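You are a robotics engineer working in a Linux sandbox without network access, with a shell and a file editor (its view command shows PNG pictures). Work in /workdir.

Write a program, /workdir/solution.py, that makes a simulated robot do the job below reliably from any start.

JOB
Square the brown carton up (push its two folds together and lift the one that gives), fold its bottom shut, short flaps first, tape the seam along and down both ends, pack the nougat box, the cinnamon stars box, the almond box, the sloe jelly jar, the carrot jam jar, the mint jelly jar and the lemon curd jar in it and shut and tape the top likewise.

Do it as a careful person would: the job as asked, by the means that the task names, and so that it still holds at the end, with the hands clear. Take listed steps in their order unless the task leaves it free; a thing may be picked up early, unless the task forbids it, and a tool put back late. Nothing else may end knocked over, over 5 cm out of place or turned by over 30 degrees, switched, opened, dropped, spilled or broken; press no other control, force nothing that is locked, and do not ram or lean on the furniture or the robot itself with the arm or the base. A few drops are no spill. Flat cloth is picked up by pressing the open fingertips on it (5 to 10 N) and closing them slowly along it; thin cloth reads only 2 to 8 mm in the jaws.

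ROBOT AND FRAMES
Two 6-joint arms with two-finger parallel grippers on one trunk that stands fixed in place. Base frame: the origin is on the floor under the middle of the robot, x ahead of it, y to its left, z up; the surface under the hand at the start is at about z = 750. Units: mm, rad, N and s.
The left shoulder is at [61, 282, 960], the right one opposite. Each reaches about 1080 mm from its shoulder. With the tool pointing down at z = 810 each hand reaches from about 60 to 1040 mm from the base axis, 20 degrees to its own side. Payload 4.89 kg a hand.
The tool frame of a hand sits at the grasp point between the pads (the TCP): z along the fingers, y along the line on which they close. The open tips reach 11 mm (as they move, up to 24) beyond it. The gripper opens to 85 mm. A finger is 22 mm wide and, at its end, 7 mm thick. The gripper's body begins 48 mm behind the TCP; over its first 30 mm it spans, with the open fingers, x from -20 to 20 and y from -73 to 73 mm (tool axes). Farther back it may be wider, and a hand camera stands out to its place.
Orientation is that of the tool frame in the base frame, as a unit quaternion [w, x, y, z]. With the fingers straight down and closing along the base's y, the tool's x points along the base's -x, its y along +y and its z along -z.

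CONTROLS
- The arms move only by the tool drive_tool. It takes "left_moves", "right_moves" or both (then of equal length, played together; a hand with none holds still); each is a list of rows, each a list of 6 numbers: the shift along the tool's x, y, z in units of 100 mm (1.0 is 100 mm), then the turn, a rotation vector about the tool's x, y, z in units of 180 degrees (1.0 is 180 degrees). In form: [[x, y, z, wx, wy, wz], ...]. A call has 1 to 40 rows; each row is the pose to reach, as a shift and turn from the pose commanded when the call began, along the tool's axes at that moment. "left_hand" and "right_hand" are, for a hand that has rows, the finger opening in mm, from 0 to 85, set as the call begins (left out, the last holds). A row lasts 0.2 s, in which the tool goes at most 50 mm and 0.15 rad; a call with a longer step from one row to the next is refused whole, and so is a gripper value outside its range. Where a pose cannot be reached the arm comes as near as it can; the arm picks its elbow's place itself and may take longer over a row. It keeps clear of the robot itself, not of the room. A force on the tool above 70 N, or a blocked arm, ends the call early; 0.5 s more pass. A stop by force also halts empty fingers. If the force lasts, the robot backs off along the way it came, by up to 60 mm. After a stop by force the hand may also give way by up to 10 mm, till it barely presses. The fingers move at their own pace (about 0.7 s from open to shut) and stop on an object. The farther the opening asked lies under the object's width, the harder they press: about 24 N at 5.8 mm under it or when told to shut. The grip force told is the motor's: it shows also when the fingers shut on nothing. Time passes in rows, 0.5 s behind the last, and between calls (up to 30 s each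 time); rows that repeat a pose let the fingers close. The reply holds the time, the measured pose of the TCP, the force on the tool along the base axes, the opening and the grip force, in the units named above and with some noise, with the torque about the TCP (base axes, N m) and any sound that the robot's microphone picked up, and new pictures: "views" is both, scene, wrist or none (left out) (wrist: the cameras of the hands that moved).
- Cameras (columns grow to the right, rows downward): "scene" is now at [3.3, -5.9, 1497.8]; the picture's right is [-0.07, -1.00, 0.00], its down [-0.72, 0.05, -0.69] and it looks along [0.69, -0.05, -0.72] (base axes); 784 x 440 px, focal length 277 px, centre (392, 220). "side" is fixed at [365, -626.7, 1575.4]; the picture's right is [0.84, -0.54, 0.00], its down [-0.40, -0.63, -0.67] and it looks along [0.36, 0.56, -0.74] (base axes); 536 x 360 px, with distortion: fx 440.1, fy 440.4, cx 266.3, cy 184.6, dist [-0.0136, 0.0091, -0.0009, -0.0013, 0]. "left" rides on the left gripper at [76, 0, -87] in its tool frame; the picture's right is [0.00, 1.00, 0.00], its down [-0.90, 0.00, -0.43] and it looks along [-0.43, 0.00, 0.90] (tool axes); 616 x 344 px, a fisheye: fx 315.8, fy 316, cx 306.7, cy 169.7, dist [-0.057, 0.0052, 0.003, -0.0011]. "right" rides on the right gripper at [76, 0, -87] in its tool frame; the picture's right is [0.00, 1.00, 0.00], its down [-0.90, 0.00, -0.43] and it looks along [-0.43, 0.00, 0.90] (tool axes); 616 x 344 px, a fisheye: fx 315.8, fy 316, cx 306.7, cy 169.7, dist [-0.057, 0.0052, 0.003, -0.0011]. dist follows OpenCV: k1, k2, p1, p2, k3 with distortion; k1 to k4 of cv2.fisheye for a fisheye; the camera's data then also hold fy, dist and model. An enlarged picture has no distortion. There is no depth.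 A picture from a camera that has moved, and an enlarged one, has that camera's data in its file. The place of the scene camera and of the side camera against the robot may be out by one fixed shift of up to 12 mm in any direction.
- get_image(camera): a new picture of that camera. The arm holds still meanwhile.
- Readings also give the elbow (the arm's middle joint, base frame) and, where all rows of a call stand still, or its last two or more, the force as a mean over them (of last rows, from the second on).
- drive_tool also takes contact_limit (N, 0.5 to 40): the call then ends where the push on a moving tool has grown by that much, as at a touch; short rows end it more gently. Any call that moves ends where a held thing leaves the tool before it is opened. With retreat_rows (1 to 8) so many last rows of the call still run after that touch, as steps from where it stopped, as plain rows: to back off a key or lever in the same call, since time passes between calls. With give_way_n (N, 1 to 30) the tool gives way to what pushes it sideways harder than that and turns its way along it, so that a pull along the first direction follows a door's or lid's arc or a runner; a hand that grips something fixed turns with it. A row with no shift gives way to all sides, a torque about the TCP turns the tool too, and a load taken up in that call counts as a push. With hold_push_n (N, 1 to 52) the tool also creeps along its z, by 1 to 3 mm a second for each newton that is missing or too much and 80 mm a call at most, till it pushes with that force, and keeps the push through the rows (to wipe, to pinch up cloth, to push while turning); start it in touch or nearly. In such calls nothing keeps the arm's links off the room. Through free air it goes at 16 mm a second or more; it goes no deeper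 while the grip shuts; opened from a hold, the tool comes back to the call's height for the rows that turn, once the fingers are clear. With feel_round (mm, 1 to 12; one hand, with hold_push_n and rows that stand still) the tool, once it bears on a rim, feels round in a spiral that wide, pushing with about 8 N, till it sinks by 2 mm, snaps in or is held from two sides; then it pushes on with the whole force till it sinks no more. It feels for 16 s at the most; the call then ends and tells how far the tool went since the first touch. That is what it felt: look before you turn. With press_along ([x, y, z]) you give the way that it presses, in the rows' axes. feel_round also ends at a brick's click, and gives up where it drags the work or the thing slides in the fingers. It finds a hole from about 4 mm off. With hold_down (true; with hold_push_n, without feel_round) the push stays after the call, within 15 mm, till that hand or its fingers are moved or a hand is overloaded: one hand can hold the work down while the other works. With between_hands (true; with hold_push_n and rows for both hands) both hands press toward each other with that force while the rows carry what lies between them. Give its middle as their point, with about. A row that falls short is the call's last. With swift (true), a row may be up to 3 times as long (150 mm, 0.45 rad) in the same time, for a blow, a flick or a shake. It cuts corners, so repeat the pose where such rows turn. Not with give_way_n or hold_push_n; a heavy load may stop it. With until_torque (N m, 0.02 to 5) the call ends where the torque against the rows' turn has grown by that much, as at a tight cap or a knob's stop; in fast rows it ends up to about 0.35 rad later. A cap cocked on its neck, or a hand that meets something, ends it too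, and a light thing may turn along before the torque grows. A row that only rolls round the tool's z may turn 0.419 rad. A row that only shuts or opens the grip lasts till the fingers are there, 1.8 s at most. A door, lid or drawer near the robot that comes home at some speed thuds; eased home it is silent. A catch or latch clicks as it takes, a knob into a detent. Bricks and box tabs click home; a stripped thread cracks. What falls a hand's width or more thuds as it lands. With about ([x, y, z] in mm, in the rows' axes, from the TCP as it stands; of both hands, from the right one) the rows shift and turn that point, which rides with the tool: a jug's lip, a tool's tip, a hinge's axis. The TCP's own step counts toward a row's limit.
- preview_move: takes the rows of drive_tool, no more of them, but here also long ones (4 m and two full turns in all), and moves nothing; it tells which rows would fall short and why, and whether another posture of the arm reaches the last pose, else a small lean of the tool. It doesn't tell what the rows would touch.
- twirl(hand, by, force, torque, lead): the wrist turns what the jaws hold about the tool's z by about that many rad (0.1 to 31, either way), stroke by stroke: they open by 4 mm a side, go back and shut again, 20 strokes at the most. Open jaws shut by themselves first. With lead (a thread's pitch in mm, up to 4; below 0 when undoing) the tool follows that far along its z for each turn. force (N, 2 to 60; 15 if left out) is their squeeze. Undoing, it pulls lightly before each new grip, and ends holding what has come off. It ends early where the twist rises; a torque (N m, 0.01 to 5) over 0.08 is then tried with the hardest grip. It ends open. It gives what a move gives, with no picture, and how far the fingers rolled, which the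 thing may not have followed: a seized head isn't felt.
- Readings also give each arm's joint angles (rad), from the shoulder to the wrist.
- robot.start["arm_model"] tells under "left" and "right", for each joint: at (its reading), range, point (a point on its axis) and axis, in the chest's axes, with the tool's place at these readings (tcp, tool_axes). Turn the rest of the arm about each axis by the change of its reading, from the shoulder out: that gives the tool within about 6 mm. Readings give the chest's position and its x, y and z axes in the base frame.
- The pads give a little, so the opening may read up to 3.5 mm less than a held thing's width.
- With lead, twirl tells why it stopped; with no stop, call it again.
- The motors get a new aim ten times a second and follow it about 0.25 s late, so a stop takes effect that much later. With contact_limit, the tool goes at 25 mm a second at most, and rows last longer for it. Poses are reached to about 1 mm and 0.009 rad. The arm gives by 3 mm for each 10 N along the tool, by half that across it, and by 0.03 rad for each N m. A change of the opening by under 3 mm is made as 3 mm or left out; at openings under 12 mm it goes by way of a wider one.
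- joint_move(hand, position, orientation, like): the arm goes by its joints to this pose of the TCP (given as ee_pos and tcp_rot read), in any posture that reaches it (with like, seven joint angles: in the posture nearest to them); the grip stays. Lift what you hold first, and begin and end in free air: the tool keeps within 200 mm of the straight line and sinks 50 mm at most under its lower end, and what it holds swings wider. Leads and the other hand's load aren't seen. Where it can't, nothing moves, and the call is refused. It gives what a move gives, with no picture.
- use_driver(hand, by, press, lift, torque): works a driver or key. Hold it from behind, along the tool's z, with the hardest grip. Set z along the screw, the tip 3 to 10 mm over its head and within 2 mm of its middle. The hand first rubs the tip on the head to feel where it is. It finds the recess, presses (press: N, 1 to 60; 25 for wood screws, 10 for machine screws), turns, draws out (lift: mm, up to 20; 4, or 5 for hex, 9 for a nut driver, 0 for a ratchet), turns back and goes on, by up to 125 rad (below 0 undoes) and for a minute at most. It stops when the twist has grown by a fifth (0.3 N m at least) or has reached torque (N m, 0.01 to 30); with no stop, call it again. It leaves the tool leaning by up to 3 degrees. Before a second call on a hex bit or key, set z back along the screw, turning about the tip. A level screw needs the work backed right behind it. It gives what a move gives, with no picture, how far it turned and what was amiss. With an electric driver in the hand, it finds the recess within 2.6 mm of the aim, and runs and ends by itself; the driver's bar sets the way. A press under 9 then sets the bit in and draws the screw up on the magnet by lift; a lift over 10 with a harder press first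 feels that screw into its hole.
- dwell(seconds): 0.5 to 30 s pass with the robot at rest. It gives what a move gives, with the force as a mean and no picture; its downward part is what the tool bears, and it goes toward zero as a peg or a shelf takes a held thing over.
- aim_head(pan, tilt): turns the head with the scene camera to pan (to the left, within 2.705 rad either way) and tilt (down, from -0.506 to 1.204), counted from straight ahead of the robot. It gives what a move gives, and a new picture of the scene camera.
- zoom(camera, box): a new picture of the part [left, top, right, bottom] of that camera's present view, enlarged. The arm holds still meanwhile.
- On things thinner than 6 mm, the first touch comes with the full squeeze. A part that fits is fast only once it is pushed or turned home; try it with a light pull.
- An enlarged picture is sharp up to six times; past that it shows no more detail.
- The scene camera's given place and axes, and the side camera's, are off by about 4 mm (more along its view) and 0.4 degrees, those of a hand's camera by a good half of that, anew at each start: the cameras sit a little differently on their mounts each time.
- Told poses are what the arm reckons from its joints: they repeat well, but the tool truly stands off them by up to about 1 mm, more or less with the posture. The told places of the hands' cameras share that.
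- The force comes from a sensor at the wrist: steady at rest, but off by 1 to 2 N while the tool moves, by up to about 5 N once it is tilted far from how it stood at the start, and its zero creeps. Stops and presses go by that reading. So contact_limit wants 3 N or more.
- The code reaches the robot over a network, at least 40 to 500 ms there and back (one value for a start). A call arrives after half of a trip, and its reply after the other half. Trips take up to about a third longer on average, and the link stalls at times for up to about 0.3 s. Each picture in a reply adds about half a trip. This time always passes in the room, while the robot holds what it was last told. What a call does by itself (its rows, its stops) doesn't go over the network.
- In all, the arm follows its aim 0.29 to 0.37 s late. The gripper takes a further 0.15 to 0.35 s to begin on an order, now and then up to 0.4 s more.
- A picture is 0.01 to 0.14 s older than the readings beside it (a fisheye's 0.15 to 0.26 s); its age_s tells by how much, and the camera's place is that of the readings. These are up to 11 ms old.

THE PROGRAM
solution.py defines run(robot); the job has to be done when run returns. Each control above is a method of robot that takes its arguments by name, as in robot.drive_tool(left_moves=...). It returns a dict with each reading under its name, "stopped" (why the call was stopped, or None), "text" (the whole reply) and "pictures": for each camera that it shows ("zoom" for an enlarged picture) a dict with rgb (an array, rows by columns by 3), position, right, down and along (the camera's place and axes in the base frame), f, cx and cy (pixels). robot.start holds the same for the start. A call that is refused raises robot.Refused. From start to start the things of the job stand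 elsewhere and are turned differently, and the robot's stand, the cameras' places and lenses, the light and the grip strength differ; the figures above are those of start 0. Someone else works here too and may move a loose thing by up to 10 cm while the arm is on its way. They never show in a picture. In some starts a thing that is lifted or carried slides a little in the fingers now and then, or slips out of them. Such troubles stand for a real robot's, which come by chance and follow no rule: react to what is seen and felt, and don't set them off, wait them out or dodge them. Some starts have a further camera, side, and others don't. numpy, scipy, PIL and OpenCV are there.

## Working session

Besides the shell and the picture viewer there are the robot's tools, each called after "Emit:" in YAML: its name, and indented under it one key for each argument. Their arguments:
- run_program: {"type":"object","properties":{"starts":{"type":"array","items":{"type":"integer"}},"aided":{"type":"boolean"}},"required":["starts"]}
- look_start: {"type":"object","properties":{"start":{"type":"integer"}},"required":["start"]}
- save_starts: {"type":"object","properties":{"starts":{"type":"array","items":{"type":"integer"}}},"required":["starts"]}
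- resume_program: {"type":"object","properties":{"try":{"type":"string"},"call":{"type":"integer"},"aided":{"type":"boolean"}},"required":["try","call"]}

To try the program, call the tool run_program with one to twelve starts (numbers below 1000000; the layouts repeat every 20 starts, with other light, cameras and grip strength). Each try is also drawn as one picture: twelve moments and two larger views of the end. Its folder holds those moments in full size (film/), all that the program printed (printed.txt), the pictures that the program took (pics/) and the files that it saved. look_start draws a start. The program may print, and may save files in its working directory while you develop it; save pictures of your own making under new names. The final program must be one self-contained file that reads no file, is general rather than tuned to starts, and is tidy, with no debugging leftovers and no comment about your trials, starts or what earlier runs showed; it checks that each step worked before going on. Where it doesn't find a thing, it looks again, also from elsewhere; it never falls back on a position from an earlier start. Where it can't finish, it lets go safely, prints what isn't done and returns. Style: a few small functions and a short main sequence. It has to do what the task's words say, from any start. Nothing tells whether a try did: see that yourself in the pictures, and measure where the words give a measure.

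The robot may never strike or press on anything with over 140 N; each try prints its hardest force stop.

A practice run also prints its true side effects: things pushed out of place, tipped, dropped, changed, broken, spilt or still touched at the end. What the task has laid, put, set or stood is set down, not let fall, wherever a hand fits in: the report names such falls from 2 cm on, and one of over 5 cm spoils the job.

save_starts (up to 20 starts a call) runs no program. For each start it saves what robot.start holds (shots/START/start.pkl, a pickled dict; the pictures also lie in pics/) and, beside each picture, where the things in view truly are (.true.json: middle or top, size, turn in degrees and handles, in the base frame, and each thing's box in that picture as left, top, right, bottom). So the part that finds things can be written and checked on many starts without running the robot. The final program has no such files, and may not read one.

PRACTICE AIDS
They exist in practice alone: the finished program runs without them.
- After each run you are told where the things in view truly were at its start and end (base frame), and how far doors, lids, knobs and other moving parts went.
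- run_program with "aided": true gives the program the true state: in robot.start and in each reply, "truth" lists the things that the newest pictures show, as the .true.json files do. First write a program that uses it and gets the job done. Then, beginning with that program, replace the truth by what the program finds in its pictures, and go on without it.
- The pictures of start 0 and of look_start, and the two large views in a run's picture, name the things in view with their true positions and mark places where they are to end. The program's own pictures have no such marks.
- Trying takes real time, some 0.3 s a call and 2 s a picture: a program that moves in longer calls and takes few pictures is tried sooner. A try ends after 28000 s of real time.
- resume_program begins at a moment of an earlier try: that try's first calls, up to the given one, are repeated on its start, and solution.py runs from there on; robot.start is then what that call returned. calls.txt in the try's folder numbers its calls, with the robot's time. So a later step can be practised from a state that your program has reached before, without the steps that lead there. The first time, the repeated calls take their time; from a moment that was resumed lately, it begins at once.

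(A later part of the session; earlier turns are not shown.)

```bash
cd /workdir; python3 - <<'E'
import json,pickle
import numpy as np, cv2
for i in range(20):
    T={}
    for c in ['scene','right','left','side']:
        try: d=json.load(open(f'shots/{i}/pics/000_{c}.true.json'))
        except: print('no',c); continue
        for t in d['things']: T[t['name']]=t
    s=pickle.load(open(f'shots/{i}/start.pkl','rb'))
    print('==',i,s['left_ee_pos'],s['right_ee_pos'],s['chest position'],s['head pan, tilt'],{k:(v['rgb'].shape[:2],v['f']) for k,v in s['pictures'].items()})
    for n,t in T.items():
        if 'flap' in n: continue
        print('   ',n,t.get('centre',t.get('top')),t.get('size'),t.get('yaw'),t.get('pivot',''),t.get('axis',''),t.get('now',''))
E
```

```text
== 0 [602.8, 290.2, 1077.4] [458.3, -123.1, 1183.0] [-0.0, 0.0, 960.1] [-0.066, 0.806] {'scene': ((440, 784), 277.3), 'right': ((344, 616), 315.8), 'left': ((344, 616), 315.8), 'side': ((360, 536), 440.1)}
    nougat box [594.0, -335.0, 792.0] [62.0, 34.0, 60.0] 165.0   
    brown carton inside [613.0, 137.0, 838.0] [198.0, 133.0] -90.0   
    cinnamon stars box [753.0, -330.0, 792.0] [62.0, 34.0, 60.0] -90.0   
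    almond box [819.0, -330.0, 792.0] [62.0, 34.0, 60.0] -90.0   
    sloe jelly jar [831.0, 365.0, 794.0] [50.0, 49.0, 64.0] 56.0   
    carrot jam jar [630.0, 303.0, 794.0] [50.0, 49.0, 64.0] -90.0   
    mint jelly jar [750.0, 404.0, 794.0] [50.0, 49.0, 64.0] 24.0   
    lemon curd jar [631.0, 372.0, 794.0] [50.0, 49.0, 64.0] -166.0   
    brown carton left wall [655.0, 170.0, 770.0] None None [655.0, 98.0, 771.0] [-1.0, 0.0, 0.0] 2.0
    parcel work board [665.0, 20.0, 756.0] [840.0, 360.0, 12.0] -90.0   
    brown carton back wall [655.0, -7.0, 773.0] None None [655.0, -112.0, 771.0] [-1.0, 0.0, 0.0] 178.0
== 1 [598.2, 231.7, 1087.5] [542.0, -142.6, 1089.7] [-0.1, 0.1, 960.2] [-0.099, 0.796] {'scene': ((440, 784), 345.2), 'right': ((344, 616), 315.8), 'left': ((344, 616), 315.8), 'side': ((360, 536), 370.2)}
    nougat box [713.0, -376.0, 792.0] [62.0, 34.0, 60.0] 77.0   
    brown carton inside [663.0, 87.0, 838.0] [198.0, 133.0] -90.0   
    cinnamon stars box [647.0, -380.0, 792.0] [62.0, 34.0, 60.0] 107.0   
    almond box [869.0, -380.0, 792.0] [62.0, 34.0, 60.0] -90.0   
    sloe jelly jar [879.0, 241.0, 794.0] [50.0, 49.0, 64.0] -22.0   
    carrot jam jar [881.0, 356.0, 794.0] [50.0, 49.0, 64.0] 144.0   
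    mint jelly jar [604.0, 316.0, 794.0] [50.0, 49.0, 64.0] 100.0   
    lemon curd jar [760.0, 267.0, 794.0] [50.0, 49.0, 64.0] -14.0   
    brown carton left wall [705.0, 120.0, 770.0] None None [705.0, 47.0, 771.0] [-1.0, 0.0, 0.0] 2.0
    brown carton right wall [705.0, -90.0, 766.0] None None [705.0, -18.0, 765.0] [-1.0, 0.0, 0.0] 2.0
    brown carton back wall [705.0, -58.0, 773.0] None None [705.0, -163.0, 771.0] [-1.0, 0.0, 0.0] 178.0
    red tape gun [708.0, -254.0, 791.0] [307.0, 125.0, 58.0] 3.0   
== 2 [499.8, 342.6, 1076.8] [551.4, -101.6, 1117.0] [-0.0, -0.1, 959.9] [0.094, 0.845] {'scene': ((440, 784), 313.4), 'right': ((344, 616), 315.8), 'left': ((344, 616), 315.8), 'side': ((360, 536), 343.6)}
    nougat box [518.0, -278.0, 792.0] [62.0, 34.0, 60.0] 94.0   
    brown carton inside [513.0, 187.0, 838.0] [198.0, 133.0] -90.0   
    cinnamon stars box [722.0, -316.0, 792.0] [62.0, 34.0, 60.0] 164.0   
    almond box [582.0, -311.0, 792.0] [62.0, 34.0, 60.0] 52.0   
    sloe jelly jar [634.0, 432.0, 794.0] [50.0, 49.0, 64.0] -26.0   
    carrot jam jar [461.0, 399.0, 794.0] [50.0, 49.0, 64.0] 116.0   
    mint jelly jar [572.0, 333.0, 794.0] [50.0, 49.0, 64.0] -60.0   
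    lemon curd jar [726.0, 327.0, 794.0] [50.0, 49.0, 64.0] 147.0   
    red tape gun [559.0, -154.0, 791.0] [307.0, 125.0, 58.0] 3.0   
    brown carton left wall [555.0, 220.0, 770.0] None None [555.0, 148.0, 771.0] [-1.0, 0.0, 0.0] 2.0
    brown carton back wall [555.0, 43.0, 773.0] None None [555.0, -62.0, 771.0] [-1.0, 0.0, 0.0] 178.0
== 3 [642.7, 349.8, 1061.9] [551.2, -103.4, 1082.0] [0.0, 0.1, 959.9] [-0.01, 0.855] {'scene': ((440, 784), 273.1), 'right': ((344, 616), 315.8), 'left': ((344, 616), 315.8), 'side': ((360, 536), 393.4)}
    brown carton [555.0, 137.0, 764.0] [210.0, 96.0, 4.0] -90.0   
    nougat box [554.0, -358.0, 792.0] [62.0, 34.0, 60.0] 146.0   
    brown carton inside [513.0, 137.0, 838.0] [198.0, 133.0] -90.0   
    cinnamon stars box [653.0, -330.0, 792.0] [62.0, 34.0, 60.0] -90.0   
    almond box [715.0, -362.0, 792.0] [62.0, 34.0, 60.0] 73.0   
    sloe jelly jar [574.0, 397.0, 794.0] [50.0, 49.0, 64.0] 143.0   
    carrot jam jar [469.0, 359.0, 794.0] [50.0, 49.0, 64.0] 117.0   
    mint jelly jar [706.0, 366.0, 794.0] [50.0, 49.0, 64.0] 158.0   
    lemon curd jar [692.0, 292.0, 794.0] [50.0, 49.0, 64.0] -84.0   
    red tape gun [558.0, -204.0, 791.0] [307.0, 125.0, 58.0] 3.0   
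    brown carton back wall [555.0, -8.0, 773.0] None None [555.0, -113.0, 771.0] [-1.0, 0.0, 0.0] 178.0
    parcel work board [565.0, 20.0, 756.0] [840.0, 360.0, 12.0] -90.0   
    brown carton left wall [555.0, 170.0, 770.0] None None [555.0, 97.0, 771.0] [-1.0, 0.0, 0.0] 2.0
== 4 [540.2, 262.0, 1111.6] [639.2, -158.3, 1058.7] [0.1, 0.1, 960.1] [-0.017, 0.813] {'scene': ((440, 784), 326.0), 'right': ((344, 616), 315.8), 'left': ((344, 616), 315.8), 'side': ((360, 536), 367.1)}
    nougat box [575.0, -384.0, 792.0] [62.0, 34.0, 60.0] 121.0   
    brown carton inside [563.0, 87.0, 838.0] [198.0, 133.0] -90.0   
    cinnamon stars box [703.0, -401.0, 792.0] [62.0, 34.0, 60.0] -118.0   
    almond box [769.0, -380.0, 792.0] [62.0, 34.0, 60.0] -90.0   
    sloe jelly jar [752.0, 327.0, 794.0] [50.0, 49.0, 64.0] -151.0   
    carrot jam jar [567.0, 358.0, 794.0] [50.0, 49.0, 64.0] 178.0   
    mint jelly jar [667.0, 311.0, 794.0] [50.0, 49.0, 64.0] -127.0   
    lemon curd jar [763.0, 242.0, 794.0] [50.0, 49.0, 64.0] -109.0   
    red tape gun [608.0, -254.0, 791.0] [307.0, 125.0, 58.0] 3.0   
    brown carton back wall [605.0, -58.0, 773.0] None None [605.0, -163.0, 771.0] [-1.0, 0.0, 0.0] 178.0
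    parcel work board [615.0, -30.0, 756.0] [840.0, 360.0, 12.0] -90.0   
    carton leaflet [905.0, -30.0, 883.0] [420.0, 193.0, 265.0] -90.0   
    brown carton left wall [605.0, 120.0, 770.0] None None [605.0, 47.0, 771.0] [-1.0, 0.0, 0.0] 2.0
== 5 [635.7, 310.6, 1062.1] [662.3, -211.1, 1014.2] [0.1, 0.0, 960.0] [-0.173, 0.871] {'scene': ((440, 784), 306.4), 'right': ((344, 616), 315.8), 'left': ((344, 616), 315.8), 'side': ((360, 536), 394.8)}
    brown carton [555.0, 87.0, 764.0] [210.0, 96.0, 4.0] -90.0   
    nougat box [522.0, -408.0, 792.0] [62.0, 34.0, 60.0] -81.0   
    brown carton inside [513.0, 87.0, 838.0] [198.0, 133.0] -90.0   
    cinnamon stars box [636.0, -403.0, 792.0] [62.0, 34.0, 60.0] 94.0   
    almond box [719.0, -380.0, 792.0] [62.0, 34.0, 60.0] -90.0   
    sloe jelly jar [686.0, 287.0, 794.0] [50.0, 49.0, 64.0] 40.0   
    carrot jam jar [510.0, 288.0, 794.0] [50.0, 49.0, 64.0] -151.0   
    mint jelly jar [600.0, 263.0, 794.0] [50.0, 49.0, 64.0] 149.0   
    lemon curd jar [711.0, 150.0, 794.0] [50.0, 49.0, 64.0] -177.0   
    red tape gun [558.0, -254.0, 791.0] [307.0, 125.0, 58.0] 3.0   
    brown carton right wall [555.0, -90.0, 766.0] None None [555.0, -18.0, 765.0] [-1.0, 0.0, 0.0] 2.0
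    brown carton back wall [555.0, -58.0, 773.0] None None [555.0, -163.0, 771.0] [-1.0, 0.0, 0.0] 178.0
    carton leaflet [855.0, -30.0, 883.0] [420.0, 193.0, 265.0] -90.0   
    parcel work board [565.0, -30.0, 756.0] [840.0, 360.0, 12.0] -90.0   
== 6 [705.0, 329.1, 1019.5] [535.0, -166.7, 1015.9] [0.1, 0.0, 959.9] [-0.009, 0.791] {'scene': ((440, 784), 279.9), 'right': ((344, 616), 315.8), 'left': ((344, 616), 315.8), 'side': ((360, 536), 336.6)}
    brown carton [655.0, 137.0, 764.0] [210.0, 96.0, 4.0] -90.0   
    nougat box [641.0, -360.0, 792.0] [62.0, 34.0, 60.0] 74.0   
    brown carton inside [613.0, 137.0, 838.0] [198.0, 133.0] -90.0   
    cinnamon stars box [753.0, -330.0, 792.0] [62.0, 34.0, 60.0] -90.0   
    almond box [819.0, -330.0, 792.0] [62.0, 34.0, 60.0] -90.0   
    sloe jelly jar [739.0, 357.0, 794.0] [50.0, 49.0, 64.0] -80.0   
    carrot jam jar [618.0, 372.0, 794.0] [50.0, 49.0, 64.0] 31.0   
    mint jelly jar [829.0, 328.0, 794.0] [50.0, 49.0, 64.0] -174.0   
    lemon curd jar [566.0, 293.0, 794.0] [50.0, 49.0, 64.0] 86.0   
    red tape gun [658.0, -204.0, 791.0] [307.0, 125.0, 58.0] 3.0   
    brown carton left wall [655.0, 170.0, 770.0] None None [655.0, 97.0, 771.0] [-1.0, 0.0, 0.0] 2.0
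    brown carton back wall [655.0, -8.0, 773.0] None None [655.0, -113.0, 771.0] [-1.0, 0.0, 0.0] 178.0
== 7 [657.5, 365.0, 1029.7] [583.0, -245.4, 1102.6] [0.0, -0.0, 960.1] [-0.002, 0.817] {'scene': ((440, 784), 334.1), 'right': ((344, 616), 315.8), 'left': ((344, 616), 315.8), 'side': ((360, 536), 482.6)}
    brown carton [605.0, 87.0, 764.0] [210.0, 96.0, 4.0] -90.0   
    nougat box [633.0, -419.0, 792.0] [62.0, 34.0, 60.0] -172.0   
    brown carton inside [563.0, 87.0, 838.0] [198.0, 133.0] -90.0   
    cinnamon stars box [723.0, -419.0, 792.0] [62.0, 34.0, 60.0] -15.0   
    almond box [547.0, -393.0, 792.0] [62.0, 34.0, 60.0] 32.0   
    sloe jelly jar [774.0, 324.0, 794.0] [50.0, 49.0, 64.0] -116.0   
    carrot jam jar [548.0, 265.0, 794.0] [50.0, 49.0, 64.0] -54.0   
    mint jelly jar [607.0, 356.0, 794.0] [50.0, 49.0, 64.0] -147.0   
    lemon curd jar [691.0, 256.0, 794.0] [50.0, 49.0, 64.0] -62.0   
    red tape gun [608.0, -254.0, 791.0] [307.0, 125.0, 58.0] 3.0   
    brown carton left wall [605.0, 120.0, 770.0] None None [605.0, 47.0, 771.0] [-1.0, 0.0, 0.0] 2.0
    brown carton right wall [605.0, -90.0, 766.0] None None [605.0, -18.0, 765.0] [-1.0, 0.0, 0.0] 2.0
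    brown carton back wall [605.0, -58.0, 773.0] None None [605.0, -163.0, 771.0] [-1.0, 0.0, 0.0] 178.0
== 8 [635.0, 432.5, 1061.5] [548.9, -115.0, 1039.8] [0.1, -0.0, 959.9] [0.061, 0.78] {'scene': ((440, 784), 365.7), 'right': ((344, 616), 315.8), 'left': ((344, 616), 315.8), 'side': ((360, 536), 380.6)}
    brown carton [655.0, 137.0, 764.0] [210.0, 96.0, 4.0] -90.0   
    nougat box [594.0, -329.0, 792.0] [62.0, 34.0, 60.0] -135.0   
    brown carton inside [613.0, 137.0, 838.0] [198.0, 133.0] -90.0   
    cinnamon stars box [753.0, -330.0, 792.0] [62.0, 34.0, 60.0] -90.0   
    almond box [819.0, -330.0, 792.0] [62.0, 34.0, 60.0] -90.0   
    sloe jelly jar [577.0, 336.0, 794.0] [50.0, 49.0, 64.0] 128.0   
    carrot jam jar [672.0, 383.0, 794.0] [50.0, 49.0, 64.0] 150.0   
    mint jelly jar [751.0, 307.0, 794.0] [50.0, 49.0, 64.0] -79.0   
    lemon curd jar [827.0, 354.0, 794.0] [50.0, 49.0, 64.0] 176.0   
    red tape gun [658.0, -204.0, 791.0] [307.0, 125.0, 58.0] 3.0   
    brown carton back wall [655.0, -8.0, 773.0] None None [655.0, -113.0, 771.0] [-1.0, 0.0, 0.0] 178.0
    parcel work board [665.0, 20.0, 756.0] [840.0, 360.0, 12.0] -90.0   
    brown carton left wall [655.0, 170.0, 770.0] None None [655.0, 97.0, 771.0] [-1.0, 0.0, 0.0] 2.0
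== 9 [686.3, 296.3, 1028.9] [611.3, -231.4, 1077.3] [0.1, 0.1, 960.1] [-0.017, 0.803] {'scene': ((440, 784), 324.8), 'right': ((344, 616), 315.8), 'left': ((344, 616), 315.8), 'side': ((360, 536), 482.6)}
    brown carton [605.0, 87.0, 764.0] [210.0, 96.0, 4.0] -90.0   
    nougat box [675.0, -392.0, 792.0] [62.0, 34.0, 60.0] -73.0   
    brown carton inside [563.0, 87.0, 838.0] [198.0, 133.0] -90.0   
    cinnamon stars box [548.0, -418.0, 792.0] [62.0, 34.0, 60.0] -140.0   
    almond box [749.0, -389.0, 792.0] [62.0, 34.0, 60.0] 70.0   
    sloe jelly jar [686.0, 359.0, 794.0] [50.0, 49.0, 64.0] -117.0   
    carrot jam jar [699.0, 256.0, 794.0] [50.0, 49.0, 64.0] 58.0   
    mint jelly jar [546.0, 325.0, 794.0] [50.0, 49.0, 64.0] -146.0   
    lemon curd jar [785.0, 277.0, 794.0] [50.0, 49.0, 64.0] -148.0   
    red tape gun [608.0, -254.0, 791.0] [307.0, 125.0, 58.0] 3.0   
    brown carton left wall [605.0, 120.0, 770.0] None None [605.0, 47.0, 771.0] [-1.0, 0.0, 0.0] 2.0
    brown carton right wall [605.0, -90.0, 766.0] None None [605.0, -18.0, 765.0] [-1.0, 0.0, 0.0] 2.0
    brown carton back wall [605.0, -58.0, 773.0] None None [605.0, -163.0, 771.0] [-1.0, 0.0, 0.0] 178.0
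== 10 [619.9, 275.3, 1047.5] [531.5, -177.2, 1105.1] [-0.1, -0.0, 959.9] [0.012, 0.838] {'scene': ((440, 784), 316.6), 'right': ((344, 616), 315.8), 'left': ((344, 616), 315.8), 'side': ((360, 536), 342.2)}
    brown carton [605.0, 87.0, 764.0] [210.0, 96.0, 4.0] -90.0   
    nougat box [556.0, -412.0, 792.0] [62.0, 34.0, 60.0] 80.0   
    brown carton inside [563.0, 87.0, 838.0] [198.0, 133.0] -90.0   
    cinnamon stars box [669.0, -412.0, 792.0] [62.0, 34.0, 60.0] -132.0   
    almond box [769.0, -380.0, 792.0] [62.0, 34.0, 60.0] -90.0   
    sloe jelly jar [500.0, 222.0, 794.0] [50.0, 49.0, 64.0] -95.0   
    carrot jam jar [556.0, 335.0, 794.0] [50.0, 49.0, 64.0] 108.0   
    mint jelly jar [654.0, 286.0, 794.0] [50.0, 49.0, 64.0] 81.0   
    lemon curd jar [742.0, 348.0, 794.0] [50.0, 49.0, 64.0] -23.0   
    brown carton left wall [605.0, 120.0, 770.0] None None [605.0, 47.0, 771.0] [-1.0, 0.0, 0.0] 2.0
    red tape gun [608.0, -254.0, 791.0] [307.0, 125.0, 58.0] 3.0   
== 11 [539.1, 150.9, 1117.2] [594.5, -276.3, 1090.0] [-0.1, 0.1, 960.1] [-0.126, 0.819] {'scene': ((440, 784), 278.0), 'right': ((344, 616), 315.8), 'left': ((344, 616), 315.8), 'side': ((360, 536), 433.5)}
    nougat box [629.0, -443.0, 792.0] [62.0, 34.0, 60.0] -90.0   
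    brown carton inside [558.0, 25.0, 838.0] [198.0, 133.0] -90.0   
    cinnamon stars box [701.0, -467.0, 792.0] [62.0, 34.0, 60.0] 61.0   
    almond box [761.0, -444.0, 792.0] [62.0, 34.0, 60.0] -90.0   
    sloe jelly jar [717.0, 283.0, 794.0] [50.0, 49.0, 64.0] -167.0   
    carrot jam jar [580.0, 245.0, 794.0] [50.0, 49.0, 64.0] -106.0   
    mint jelly jar [670.0, 184.0, 794.0] [50.0, 49.0, 64.0] -19.0   
    lemon curd jar [749.0, 171.0, 794.0] [50.0, 49.0, 64.0] 167.0   
    red tape gun [601.0, -317.0, 791.0] [307.0, 125.0, 58.0] 3.0   
    brown carton back wall [599.0, -120.0, 773.0] None None [599.0, -225.0, 771.0] [-1.0, 0.01, 0.0] 178.0
    brown carton left wall [601.0, 57.0, 770.0] None None [600.0, -15.0, 771.0] [-1.0, 0.01, 0.0] 2.0
    parcel work board [610.0, -93.0, 756.0] [840.0, 360.0, 12.0] -90.0   
== 12 [630.8, 291.9, 1035.1] [537.1, -159.2, 1024.2] [0.1, 0.0, 959.9] [-0.061, 0.864] {'scene': ((440, 784), 363.2), 'right': ((344, 616), 315.8), 'left': ((344, 616), 315.8), 'side': ((360, 536), 429.4)}
    brown carton [605.0, 87.0, 764.0] [210.0, 96.0, 4.0] -90.0   
    nougat box [667.0, -418.0, 792.0] [62.0, 34.0, 60.0] -101.0   
    brown carton inside [563.0, 87.0, 838.0] [198.0, 133.0] -90.0   
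    cinnamon stars box [578.0, -415.0, 792.0] [62.0, 34.0, 60.0] 64.0   
    almond box [769.0, -380.0, 792.0] [62.0, 34.0, 60.0] -90.0   
    sloe jelly jar [665.0, 346.0, 794.0] [50.0, 49.0, 64.0] 12.0   
    carrot jam jar [672.0, 239.0, 794.0] [50.0, 49.0, 64.0] -57.0   
    mint jelly jar [482.0, 247.0, 794.0] [50.0, 49.0, 64.0] 152.0   
    lemon curd jar [562.0, 309.0, 794.0] [50.0, 49.0, 64.0] 63.0   
    red tape gun [608.0, -254.0, 791.0] [307.0, 125.0, 58.0] 3.0   
    brown carton back wall [605.0, -58.0, 773.0] None None [605.0, -163.0, 771.0] [-1.0, 0.0, 0.0] 178.0
    parcel work board [615.0, -30.0, 756.0] [840.0, 360.0, 12.0] -90.0   
    brown carton left wall [605.0, 120.0, 770.0] None None [605.0, 47.0, 771.0] [-1.0, 0.0, 0.0] 2.0
== 13 [582.6, 350.8, 1074.8] [546.8, -123.9, 1078.8] [-0.1, -0.0, 960.1] [0.03, 0.801] {'scene': ((440, 784), 325.1), 'right': ((344, 616), 315.8), 'left': ((344, 616), 315.8), 'side': ((360, 536), 482.6)}
    brown carton [655.0, 137.0, 764.0] [210.0, 96.0, 4.0] -90.0   
    nougat box [611.0, -325.0, 792.0] [62.0, 34.0, 60.0] -143.0   
    brown carton inside [613.0, 137.0, 838.0] [198.0, 133.0] -90.0   
    cinnamon stars box [753.0, -330.0, 792.0] [62.0, 34.0, 60.0] -90.0   
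    almond box [828.0, -367.0, 792.0] [62.0, 34.0, 60.0] 14.0   
    sloe jelly jar [677.0, 387.0, 794.0] [50.0, 49.0, 64.0] 116.0   
    carrot jam jar [592.0, 359.0, 794.0] [50.0, 49.0, 64.0] 45.0   
    mint jelly jar [796.0, 404.0, 794.0] [50.0, 49.0, 64.0] 7.0   
    lemon curd jar [746.0, 303.0, 794.0] [50.0, 49.0, 64.0] 130.0   
    red tape gun [658.0, -204.0, 791.0] [307.0, 125.0, 58.0] 3.0   
    brown carton right wall [655.0, -40.0, 766.0] None None [655.0, 32.0, 765.0] [-1.0, 0.0, 0.0] 2.0
    brown carton back wall [655.0, -8.0, 773.0] None None [655.0, -113.0, 771.0] [-1.0, 0.0, 0.0] 178.0
    brown carton left wall [655.0, 170.0, 770.0] None None [655.0, 97.0, 771.0] [-1.0, 0.0, 0.0] 2.0
== 14 [658.7, 271.1, 1065.8] [551.1, -245.2, 1038.4] [0.2, 0.2, 960.1] [-0.035, 0.812] {'scene': ((440, 784), 330.8), 'right': ((344, 616), 315.8), 'left': ((344, 616), 315.8), 'side': ((360, 536), 421.0)}
    brown carton [649.0, 102.0, 764.0] [210.0, 96.0, 4.0] -90.0   
    nougat box [612.0, -365.0, 792.0] [62.0, 34.0, 60.0] 34.0   
    brown carton inside [607.0, 102.0, 838.0] [198.0, 133.0] -90.0   
    cinnamon stars box [745.0, -366.0, 792.0] [62.0, 34.0, 60.0] -90.0   
    almond box [811.0, -367.0, 792.0] [62.0, 34.0, 60.0] -90.0   
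    sloe jelly jar [827.0, 370.0, 794.0] [50.0, 49.0, 64.0] 162.0   
    carrot jam jar [615.0, 295.0, 794.0] [50.0, 49.0, 64.0] -74.0   
    mint jelly jar [539.0, 282.0, 794.0] [50.0, 49.0, 64.0] 78.0   
    lemon curd jar [718.0, 270.0, 794.0] [50.0, 49.0, 64.0] -20.0   
    red tape gun [651.0, -240.0, 791.0] [307.0, 125.0, 58.0] 3.0   
    brown carton left wall [649.0, 134.0, 770.0] None None [649.0, 62.0, 771.0] [-1.0, 0.0, 0.0] 2.0
    brown carton right wall [648.0, -76.0, 766.0] None None [649.0, -3.0, 765.0] [-1.0, 0.0, 0.0] 2.0
== 15 [677.7, 370.9, 1061.4] [540.9, -147.4, 1117.6] [-0.1, -0.2, 960.0] [-0.042, 0.887] {'scene': ((440, 784), 341.9), 'right': ((344, 616), 315.8), 'left': ((344, 616), 315.8), 'side': ((360, 536), 344.2)}
    brown carton [555.0, 137.0, 764.0] [210.0, 96.0, 4.0] -90.0   
    nougat box [558.0, -320.0, 792.0] [62.0, 34.0, 60.0] 21.0   
    brown carton inside [513.0, 137.0, 838.0] [198.0, 133.0] -90.0   
    cinnamon stars box [653.0, -330.0, 792.0] [62.0, 34.0, 60.0] -90.0   
    almond box [719.0, -330.0, 792.0] [62.0, 34.0, 60.0] -90.0   
    sloe jelly jar [621.0, 357.0, 794.0] [50.0, 49.0, 64.0] -14.0   
    carrot jam jar [715.0, 48.0, 794.0] [50.0, 49.0, 64.0] -178.0   
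    mint jelly jar [455.0, 299.0, 794.0] [50.0, 49.0, 64.0] 110.0   
    lemon curd jar [720.0, 301.0, 794.0] [50.0, 49.0, 64.0] 36.0   
    red tape gun [559.0, -204.0, 791.0] [307.0, 125.0, 58.0] 3.0   
    brown carton back wall [555.0, -7.0, 773.0] None None [555.0, -112.0, 771.0] [-1.0, 0.0, 0.0] 178.0
    brown carton left wall [555.0, 170.0, 770.0] None None [555.0, 98.0, 771.0] [-1.0, 0.0, 0.0] 2.0
== 16 [606.0, 520.5, 1090.9] [472.1, -45.6, 1113.5] [-0.2, -0.2, 960.0] [0.138, 0.866] {'scene': ((440, 784), 313.0), 'right': ((344, 616), 315.8), 'left': ((344, 616), 315.8), 'side': ((360, 536), 380.7)}
    brown carton [555.0, 237.0, 764.0] [210.0, 96.0, 4.0] -90.0   
    nougat box [493.0, -231.0, 792.0] [62.0, 34.0, 60.0] -68.0   
    brown carton inside [513.0, 237.0, 838.0] [198.0, 133.0] -90.0   
    cinnamon stars box [607.0, -253.0, 792.0] [62.0, 34.0, 60.0] -159.0   
    almond box [719.0, -230.0, 792.0] [62.0, 34.0, 60.0] -90.0   
    sloe jelly jar [704.0, 394.0, 794.0] [50.0, 49.0, 64.0] 90.0   
    carrot jam jar [560.0, 486.0, 794.0] [50.0, 49.0, 64.0] 89.0   
    mint jelly jar [446.0, 437.0, 794.0] [50.0, 49.0, 64.0] -151.0   
    lemon curd jar [728.0, 495.0, 794.0] [50.0, 49.0, 64.0] 41.0   
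    red tape gun [559.0, -104.0, 791.0] [307.0, 125.0, 58.0] 3.0   
    brown carton back wall [555.0, 93.0, 773.0] None None [555.0, -12.0, 771.0] [-1.0, 0.0, 0.0] 178.0
    parcel work board [565.0, 120.0, 756.0] [840.0, 360.0, 12.0] -90.0   
== 17 [526.7, 190.1, 1059.6] [543.2, -245.1, 1038.3] [-0.2, -0.1, 960.0] [-0.093, 0.845] {'scene': ((440, 784), 365.3), 'right': ((344, 616), 315.8), 'left': ((344, 616), 315.8), 'side': ((360, 536), 482.6)}
    nougat box [553.0, -463.0, 792.0] [62.0, 34.0, 60.0] 3.0   
    brown carton inside [557.0, 32.0, 838.0] [198.0, 133.0] -90.0   
    cinnamon stars box [748.0, -119.0, 792.0] [62.0, 34.0, 60.0] -73.0   
    almond box [700.0, -426.0, 792.0] [62.0, 34.0, 60.0] 12.0   
    sloe jelly jar [773.0, 301.0, 794.0] [50.0, 49.0, 64.0] -153.0   
    carrot jam jar [521.0, 233.0, 794.0] [50.0, 49.0, 64.0] 78.0   
    mint jelly jar [741.0, 185.0, 794.0] [50.0, 49.0, 64.0] -158.0   
    lemon curd jar [619.0, 267.0, 794.0] [50.0, 49.0, 64.0] -23.0   
    red tape gun [601.0, -309.0, 791.0] [307.0, 125.0, 58.0] 3.0   
    brown carton right wall [598.0, -146.0, 766.0] None None [599.0, -73.0, 765.0] [-1.0, 0.01, 0.0] 2.0
    brown carton back wall [599.0, -113.0, 773.0] None None [598.0, -218.0, 771.0] [-1.0, 0.01, 0.0] 178.0
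    brown carton left wall [600.0, 64.0, 770.0] None None [599.0, -8.0, 771.0] [-1.0, 0.01, 0.0] 2.0
== 18 [693.3, 415.8, 1053.1] [542.4, -142.3, 1090.5] [0.0, 0.1, 959.9] [0.269, 0.716] {'scene': ((440, 784), 283.1), 'right': ((344, 616), 315.8), 'left': ((344, 616), 315.8), 'side': ((360, 536), 482.6)}
    brown carton [551.0, 150.0, 764.0] [210.0, 96.0, 4.0] -90.0   
    nougat box [580.0, -318.0, 792.0] [62.0, 34.0, 60.0] -90.0   
    brown carton inside [509.0, 150.0, 838.0] [198.0, 133.0] -90.0   
    cinnamon stars box [646.0, -318.0, 792.0] [62.0, 34.0, 60.0] -90.0   
    almond box [715.0, -335.0, 792.0] [62.0, 34.0, 60.0] 83.0   
    sloe jelly jar [694.0, 357.0, 794.0] [50.0, 49.0, 64.0] 6.0   
    carrot jam jar [474.0, 334.0, 794.0] [50.0, 49.0, 64.0] -88.0   
    mint jelly jar [578.0, 390.0, 794.0] [50.0, 49.0, 64.0] 141.0   
    lemon curd jar [614.0, 300.0, 794.0] [50.0, 49.0, 64.0] -10.0   
    red tape gun [552.0, -191.0, 791.0] [307.0, 125.0, 58.0] 3.0   
    brown carton back wall [550.0, 5.0, 773.0] None None [549.0, -100.0, 771.0] [-1.0, 0.01, 0.0] 178.0
    coffee mill crank [990.0, 444.0, 835.0] None None [990.0, 487.0, 890.0] [0.0, 1.0, 0.0] -0.0
    parcel work board [560.0, 33.0, 756.0] [840.0, 360.0, 12.0] -90.0   
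== 19 [496.6, 260.8, 1069.9] [638.5, -146.7, 1016.7] [-0.1, 0.1, 960.0] [0.066, 0.869] {'scene': ((440, 784), 334.8), 'right': ((344, 616), 315.8), 'left': ((344, 616), 315.8), 'side': ((360, 536), 352.9)}
    nougat box [507.0, -314.0, 792.0] [62.0, 34.0, 60.0] 170.0   
    brown carton inside [513.0, 137.0, 838.0] [198.0, 133.0] -90.0   
    cinnamon stars box [634.0, -357.0, 792.0] [62.0, 34.0, 60.0] 108.0   
    almond box [719.0, -330.0, 792.0] [62.0, 34.0, 60.0] -90.0   
    sloe jelly jar [659.0, 302.0, 794.0] [50.0, 49.0, 64.0] 71.0   
    carrot jam jar [637.0, 379.0, 794.0] [50.0, 49.0, 64.0] -60.0   
    mint jelly jar [539.0, 406.0, 794.0] [50.0, 49.0, 64.0] 53.0   
    lemon curd jar [450.0, 315.0, 794.0] [50.0, 49.0, 64.0] -62.0   
    red tape gun [558.0, -204.0, 791.0] [307.0, 125.0, 58.0] 3.0   
    brown carton back wall [555.0, -8.0, 773.0] None None [555.0, -113.0, 771.0] [-1.0, 0.0, 0.0] 178.0
    parcel work board [565.0, 20.0, 756.0] [840.0, 360.0, 12.0] -90.0   
    brown carton left wall [555.0, 170.0, 770.0] None None [555.0, 97.0, 771.0] [-1.0, 0.0, 0.0] 2.0
    carton leaflet [855.0, 20.0, 883.0] [420.0, 193.0, 265.0] -90.0   
```

```bash
cd /workdir; mkdir -p v; python3 - <<'E'
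import numpy as np, cv2
ims=[]
for i in range(20):
    im=cv2.imread(f'shots/{i}/pics/000_scene.png')
    h,w=im.shape[:2]
    im=im[int(h*.22):int(h*.72),int(w*.22):int(w*.78)]
    im=cv2.resize(im,(500,250),interpolation=cv2.INTER_CUBIC)
    cv2.putText(im,str(i),(5,20),0,0.7,(0,0,255),2)
    ims.append(im)
cv2.imwrite('v/all.png',np.vstack([np.hstack(ims[r*4:r*4+4]) for r in range(5)]))
E
```

```text
(no output)
```

View /workdir/v/all.png

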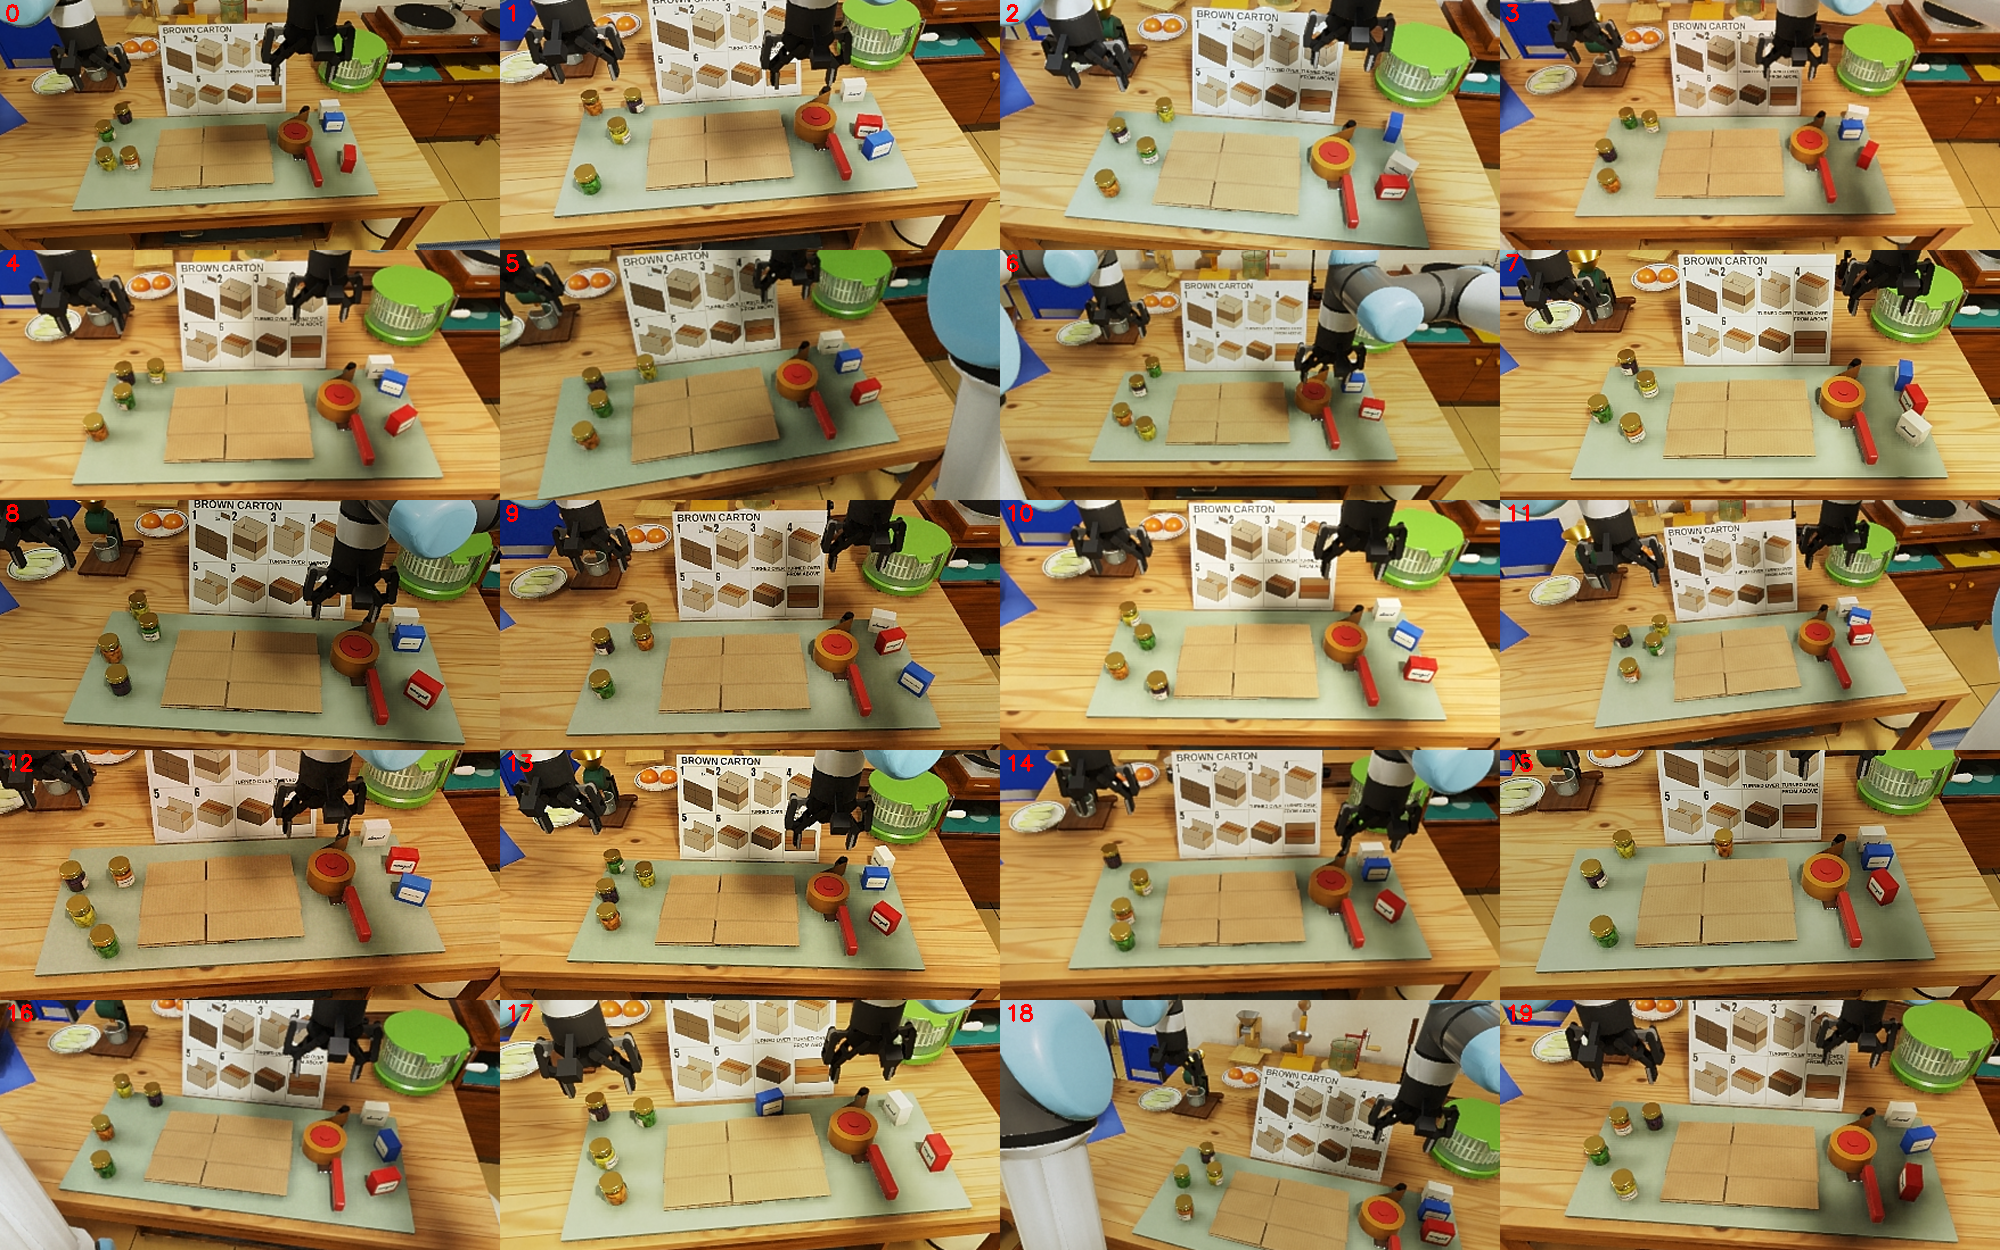

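```bash
cd /workdir; mkdir -p dev; cat > dev/base.py <<'E'
import numpy as np, cv2, json
from scipy.spatial.transform import Rotation as Rot
def q2R(q): return Rot.from_quat([q[1],q[2],q[3],q[0]]).as_matrix()
def R2q(R):
    q=Rot.from_matrix(R).as_quat(); return [q[3],q[0],q[1],q[2]]
def rx(a): return Rot.from_euler('x',a,degrees=True).as_matrix()
def ry(a): return Rot.from_euler('y',a,degrees=True).as_matrix()
def rz(a): return Rot.from_euler('z',a,degrees=True).as_matrix()
DOWN=np.diag([-1.,1,-1])
def V(*a): return np.array(a,float)
class Bot:
    def __init__(s,robot):
        s.r=robot; s.last=robot.start; s.cmd={}
        for h in('left','right'): s.sync(h)
    def pose(s,h): return np.array(s.last[h+'_ee_pos'],float),q2R(s.last[h+'_tcp_rot'])
    def sync(s,h): s.cmd[h]=s.pose(h)
    def force(s,h): return np.array(s.last[h+'_ft_force'],float)
    def rows(s,paths,grip=None,**kw):
        a={}
        for h,P in paths.items():
            p0,R0=s.cmd[h]
            a[h+'_moves']=[list(map(float,np.r_[R0.T@(p-p0)/100,Rot.from_matrix(R0.T@R).as_rotvec()/np.pi])) for p,R in P]
            if grip and h in grip: a[h+'_hand']=float(grip[h])
        s.last=s.r.drive_tool(**a,**kw)
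        for h,P in paths.items():
            if s.last['stopped']: s.sync(h)
            else: s.cmd[h]=P[-1]
        if s.last['stopped']: print('STOP',s.last['stopped'])
        return s.last
    def go(s,step=45,turn=.14,grip=None,opt={},hold=0,**T):
        n=1;D={}
        for h,t in T.items():
            p0,R0=s.cmd[h]; p,R=t
            p=p0 if p is None else np.array(p,float); R=R0 if R is None else R
            w=Rot.from_matrix(R0.T@R).as_rotvec()
            n=max(n,int(np.ceil(np.linalg.norm(p-p0)/step)),int(np.ceil(np.linalg.norm(w)/turn)))
            D[h]=(p0,R0,p,w)
        P={h:[(p0+(p-p0)*k/n,R0@Rot.from_rotvec(w*k/n).as_matrix()) for k in list(range(1,n+1))+[n]*hold] for h,(p0,R0,p,w) in D.items()}
        return s.play(P,grip,**opt)
    def play(s,P,grip=None,**opt):
        n=len(next(iter(P.values())))
        for i in range(0,n,40):
            r=s.rows({h:v[i:i+40] for h,v in P.items()},grip if i==0 else None,**opt)
            if r['stopped']: break
        return r
    def show(s,tag=''):
        l=s.last
        print(tag,'t=%.1f'%l['time'],*[f"{h[0].upper()} {l[h+'_ee_pos']} F{l[h+'_ft_force']} w{l[h+'_gripper_width']} g{l[h+'_grasp_force']} |" for h in('left','right')])
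    def pic(s,cam): return s.r.get_image(camera=cam)
def truth(r): return {t['name']:t for t in (r['truth']['things'] if isinstance(r['truth'],dict) else r['truth'])}
def look_R(along,up=(0,0,1)):
    "tool rotation so that the wrist camera looks along `along` with picture up near `up`"
    a=np.array(along,float);a/=np.linalg.norm(a)
    d=-np.array(up,float);d-=a*(a@d);d/=np.linalg.norm(d)
    r=np.cross(d,a)
    C=np.array([[0,1,0],[-.9026,0,-.4305],[-.4305,0,.9026]]).T
    return np.array([r,d,a]).T@C.T
def cam_pose(eye,at,up=(0,0,1)):
    eye=np.array(eye,float);R=look_R(np.array(at)-eye,up)
    R=Rot.from_matrix(R).as_matrix()
    return eye-R@V(76,0,-87),R
E
cat > dev/e1.py <<'E'
def run(robot):
    b=Bot(robot)
    print(robot.start['truth'])
    b.go(right=([450,-350,1150],DOWN),left=([450,400,1150],DOWN))
    r=robot.zoom(camera='scene',box=[305,110,435,190]); print(r['text'])
    robot.zoom(camera='scene',box=[395,170,505,270])
    robot.zoom(camera='side',box=[200,190,380,330])
    robot.zoom(camera='side',box=[120,120,320,270])
    b.go(right=cam_pose([640,20,1100],[930,20,880]));b.show()
    b.pic('right')
    robot.zoom(camera='right',box=[120,40,310,170])
    robot.zoom(camera='right',box=[300,40,490,170])
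    robot.zoom(camera='right',box=[120,150,310,280])
    robot.zoom(camera='right',box=[300,150,490,280])
    b.go(right=cam_pose([650,-204,1050],[650,-204,760],(-1,0,0)));b.show()
    b.pic('right')
    robot.zoom(camera='right',box=[200,0,420,170])
    robot.zoom(camera='right',box=[200,170,420,340])
    r=b.pic('right');print(r['text'],r['truth'])
E
cat > mk.sh <<'E'
#!/bin/bash
cd /workdir; cat "${@/#/dev/}" > solution.py; python3 -m py_compile solution.py
E
chmod +x mk.sh; ./mk.sh base.py e1.py
```

```text
(no output)
```

Emit:
run_program:
  starts: [0]
  aided: true

```text
start 0: the program ran to its end; ended at 20 s after 16 calls; force stops 0; side effects: none; picture: runs/002_start0/film.png
truly, at the start (base frame, mm): nougat box middle [594.0, -335.0, 792.0], turned 165.0 degrees; brown carton inside top [613.0, 137.0, 838.0], turned -90.0 degrees; cinnamon stars box middle [753.0, -330.0, 792.0], turned -90.0 degrees; almond box middle [819.0, -330.0, 792.0], turned -90.0 degrees; sloe jelly jar middle [831.0, 365.0, 794.0], turned 56.0 degrees; carrot jam jar middle [630.0, 303.0, 794.0], turned -90.0 degrees; mint jelly jar middle [750.0, 404.0, 794.0], turned 24.0 degrees; lemon curd jar middle [631.0, 372.0, 794.0], turned -166.0 degrees; brown carton left bottom flap middle [574.0, 170.0, 770.0], turned to 0.2 degrees (shut 90.0, open 0.0); brown carton left wall middle [655.0, 170.0, 770.0], turned to 2.0 degrees (shut 90.0, open 0.0); brown carton front bottom flap middle [570.0, 138.0, 764.0], turned to -0.1 degrees (shut 90.0, open 0.0); brown carton left top flap middle [736.0, 170.0, 770.0], turned to 0.2 degrees (shut 90.0, open 0.0); brown carton front top flap middle [740.0, 138.0, 764.0], turned to -0.1 degrees (shut 90.0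, open 0.0); parcel work board middle [665.0, 20.0, 756.0], turned -90.0 degrees; brown carton back bottom flap middle [570.0, -7.0, 773.0], turned to 0.2 degrees (shut 90.0, open 0.0); brown carton back wall middle [655.0, -7.0, 773.0], turned to 178.0 degrees (shut 90.0, open 0.0)
truly, at the end (base frame, mm): brown carton middle [655.0, 138.0, 764.0], turned -90.0 degrees; nougat box middle [594.0, -335.0, 792.0], turned 165.0 degrees; brown carton inside top [613.0, 137.0, 838.0], turned -90.0 degrees; cinnamon stars box middle [753.0, -330.0, 792.0], turned -90.0 degrees; almond box middle [819.0, -330.0, 792.0], turned -90.0 degrees; sloe jelly jar middle [831.0, 365.0, 794.0], turned 56.0 degrees; carrot jam jar middle [630.0, 303.0, 794.0], turned -90.0 degrees; mint jelly jar middle [750.0, 404.0, 794.0], turned 24.0 degrees; lemon curd jar middle [631.0, 372.0, 794.0], turned -166.0 degrees; brown carton right bottom flap middle [574.0, -40.0, 766.0], turned to -0.2 degrees (shut 90.0, open 0.0); brown carton back bottom flap middle [570.0, -7.0, 773.0], turned to 0.2 degrees (shut 90.0, open 0.0); red tape gun middle [659.0, -204.0, 791.0], turned 3.0 degrees; brown carton right wall middle [655.0, -40.0, 766.0], turned to 2.0 degrees (shut 90.0, open 0.0); brown carton back wall middle [655.0, -7.0, 773.0], turned to 178.0 degrees (shut 90.0, open 0.0); parcel work board middle [665.0, 20.0, 756.0], turned -90.0 degrees; brown carton right top flap middle [736.0, -40.0, 766.0], turned to -0.2 degrees (shut 90.0, open 0.0)
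truly, parts that move: brown carton left bottom flap turns from 90 (shut) to 0 (open) degrees: 0.2 at the start, 0.2 to 0.2 on the way, 0.2 at the end; brown carton left wall turns from 90 (shut) to 0 (open) degrees: 2 at the start, 2 to 2 on the way, 2 at the end; brown carton front bottom flap turns from 90 (shut) to 0 (open) degrees: -0.1 at the start, -0.1 to -0.1 on the way, -0.1 at the end; brown carton left top flap turns from 90 (shut) to 0 (open) degrees: 0.2 at the start, 0.2 to 0.2 on the way, 0.2 at the end; brown carton front top flap turns from 90 (shut) to 0 (open) degrees: -0.1 at the start, -0.1 to -0.1 on the way, -0.1 at the end; brown carton back bottom flap turns from 90 (shut) to 0 (open) degrees: 0.2 at the start, 0.2 to 0.2 on the way, 0.2 at the end; brown carton back wall turns from 90 (shut) to 0 (open) degrees: 178 at the start, 178 to 178 on the way, 178 at the end; brown carton right wall turns from 90 (shut) to 0 (open) degrees: 2 at the start, 2 to 2 on the way, 2 at the end
 [762.0, 766.0]}, {'name': 'nougat box', 'centre': [594.0, -335.0, 792.0], 'size': [62.0, 34.0, 60.0], 'yaw': 165.0, 'tilt': 0, 'foot_top_z': [762.0, 822.0]}, {'name': 'brown carton inside', 'top': [613.0, 137.0, 838.0], 'size': [198.0, 133.0], 'yaw': -90.0}, {'name': 'cinnamon stars box', 'centre': [753.0, -330.0, 792.0], 'size': [62.0, 34.0, 60.0], 'yaw': -90.0, 'tilt': 0, 'foot_top_z': [762.0, 822.0]}, {'name': 'almond box', 'centre': [819.0, -330.0, 792.0], 'size': [62.0, 34.0, 60.0], 'yaw': -90.0, 'tilt': 0, 'foot_top_z': [762.0, 822.0]}, {'name': 'sloe jelly jar', 'centre': [831.0, 365.0, 794.0], 'size': [50.0, 49.0, 64.0], 'yaw': 56.0, 'tilt': 0, 'foot_top_z': [762.0, 826.0]}, {'name': 'carrot jam jar', 'centre': [630.0, 303.0, 794.0], 'size': [50.0, 49.0, 64.0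], 'yaw': -90.0, 'tilt': 0, 'foot_top_z': [762.0, 826.0]}, {'name': 'mint jelly jar', 'centre': [750.0, 404.0, 794.0], 'size': [50.0, 49.0, 64.0], 'yaw': 24.0, 'tilt': 0, 'foot_top_z': [762.0, 826.0]}, {'name': 'lemon curd jar', 'centre': [631.0, 372.0, 794.0], 'size': [50.0, 49.0, 64.0], 'yaw': -166.0, 'tilt': 0, 'foot_top_z': [762.0, 826.0]}, {'name': 'brown carton right bottom flap', 'centre': [574.0, -40.0, 766.0], 'handles': [[545.0, -17.0, 765.0]], 'moves': 'turns', 'axis': [0.0, 1.0, -0.03], 'pivot': [611.0, -40.0, 766.0], 'now': -0.2, 'shut_open': [90.0, 0.0]}, {'name': 'brown carton back bottom flap', 'centre': [570.0, -7.0, 773.0], 'handles': [[541.0, -41.0, 773.0]], 'moves': 'turns', 'axis': [0.0, -1.0, 0.0], 'pivot': [607.0, -7.0, 773.0], 'now': 0.2, 'shut_open': [90.0, 0.0]}, {'name': 'red tape gun', 'centre': [659.0, -204.0, 791.0], 'size': [307.0, 125.0, 58.0], 'yaw': 3.0, 'tilt': 0, 'foot_top_z': [762.0, 820.0], 'handles': [[566.0, -226.0, 791.0]]}, {'name': 'brown carton right wall', 'centre': [655.0, -40.0, 766.0], 'moves': 'turns', 'axis': [-1.0, 0.0, 0.0], 'pivot': [655.0, 33.0, 766.0], 'now': 2.0, 'shut_open': [90.0, 0.0]}, {'name': 'brown carton back wall', 'centre': [655.0, -7.0, 773.0], 'moves': 'turns', 'axis': [-1.0, 0.0, 0.0], 'pivot': [655.0, -112.0, 771.0], 'now': 178.0, 'shut_open': [90.0, 0.0]}, {'name': 'parcel work board', 'centre': [665.0, 20.0, 756.0], 'size': [840.0, 360.0, 12.0], 'yaw': -90.0, 'tilt': 0, 'foot_top_z': [750.0, 762.0]}, {'name': 'brown carton right top flap', 'centre': [736.0, -40.0, 766.0], 'handles': [[765.0, -40.0, 766.0]], 'moves': 'turns', 'axis': [0.0, -1.0, 0.03], 'pivot': [699.0, -40.0, 766.0], 'now': -0.2, 'shut_open': [90.0, 0.0]}]
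```

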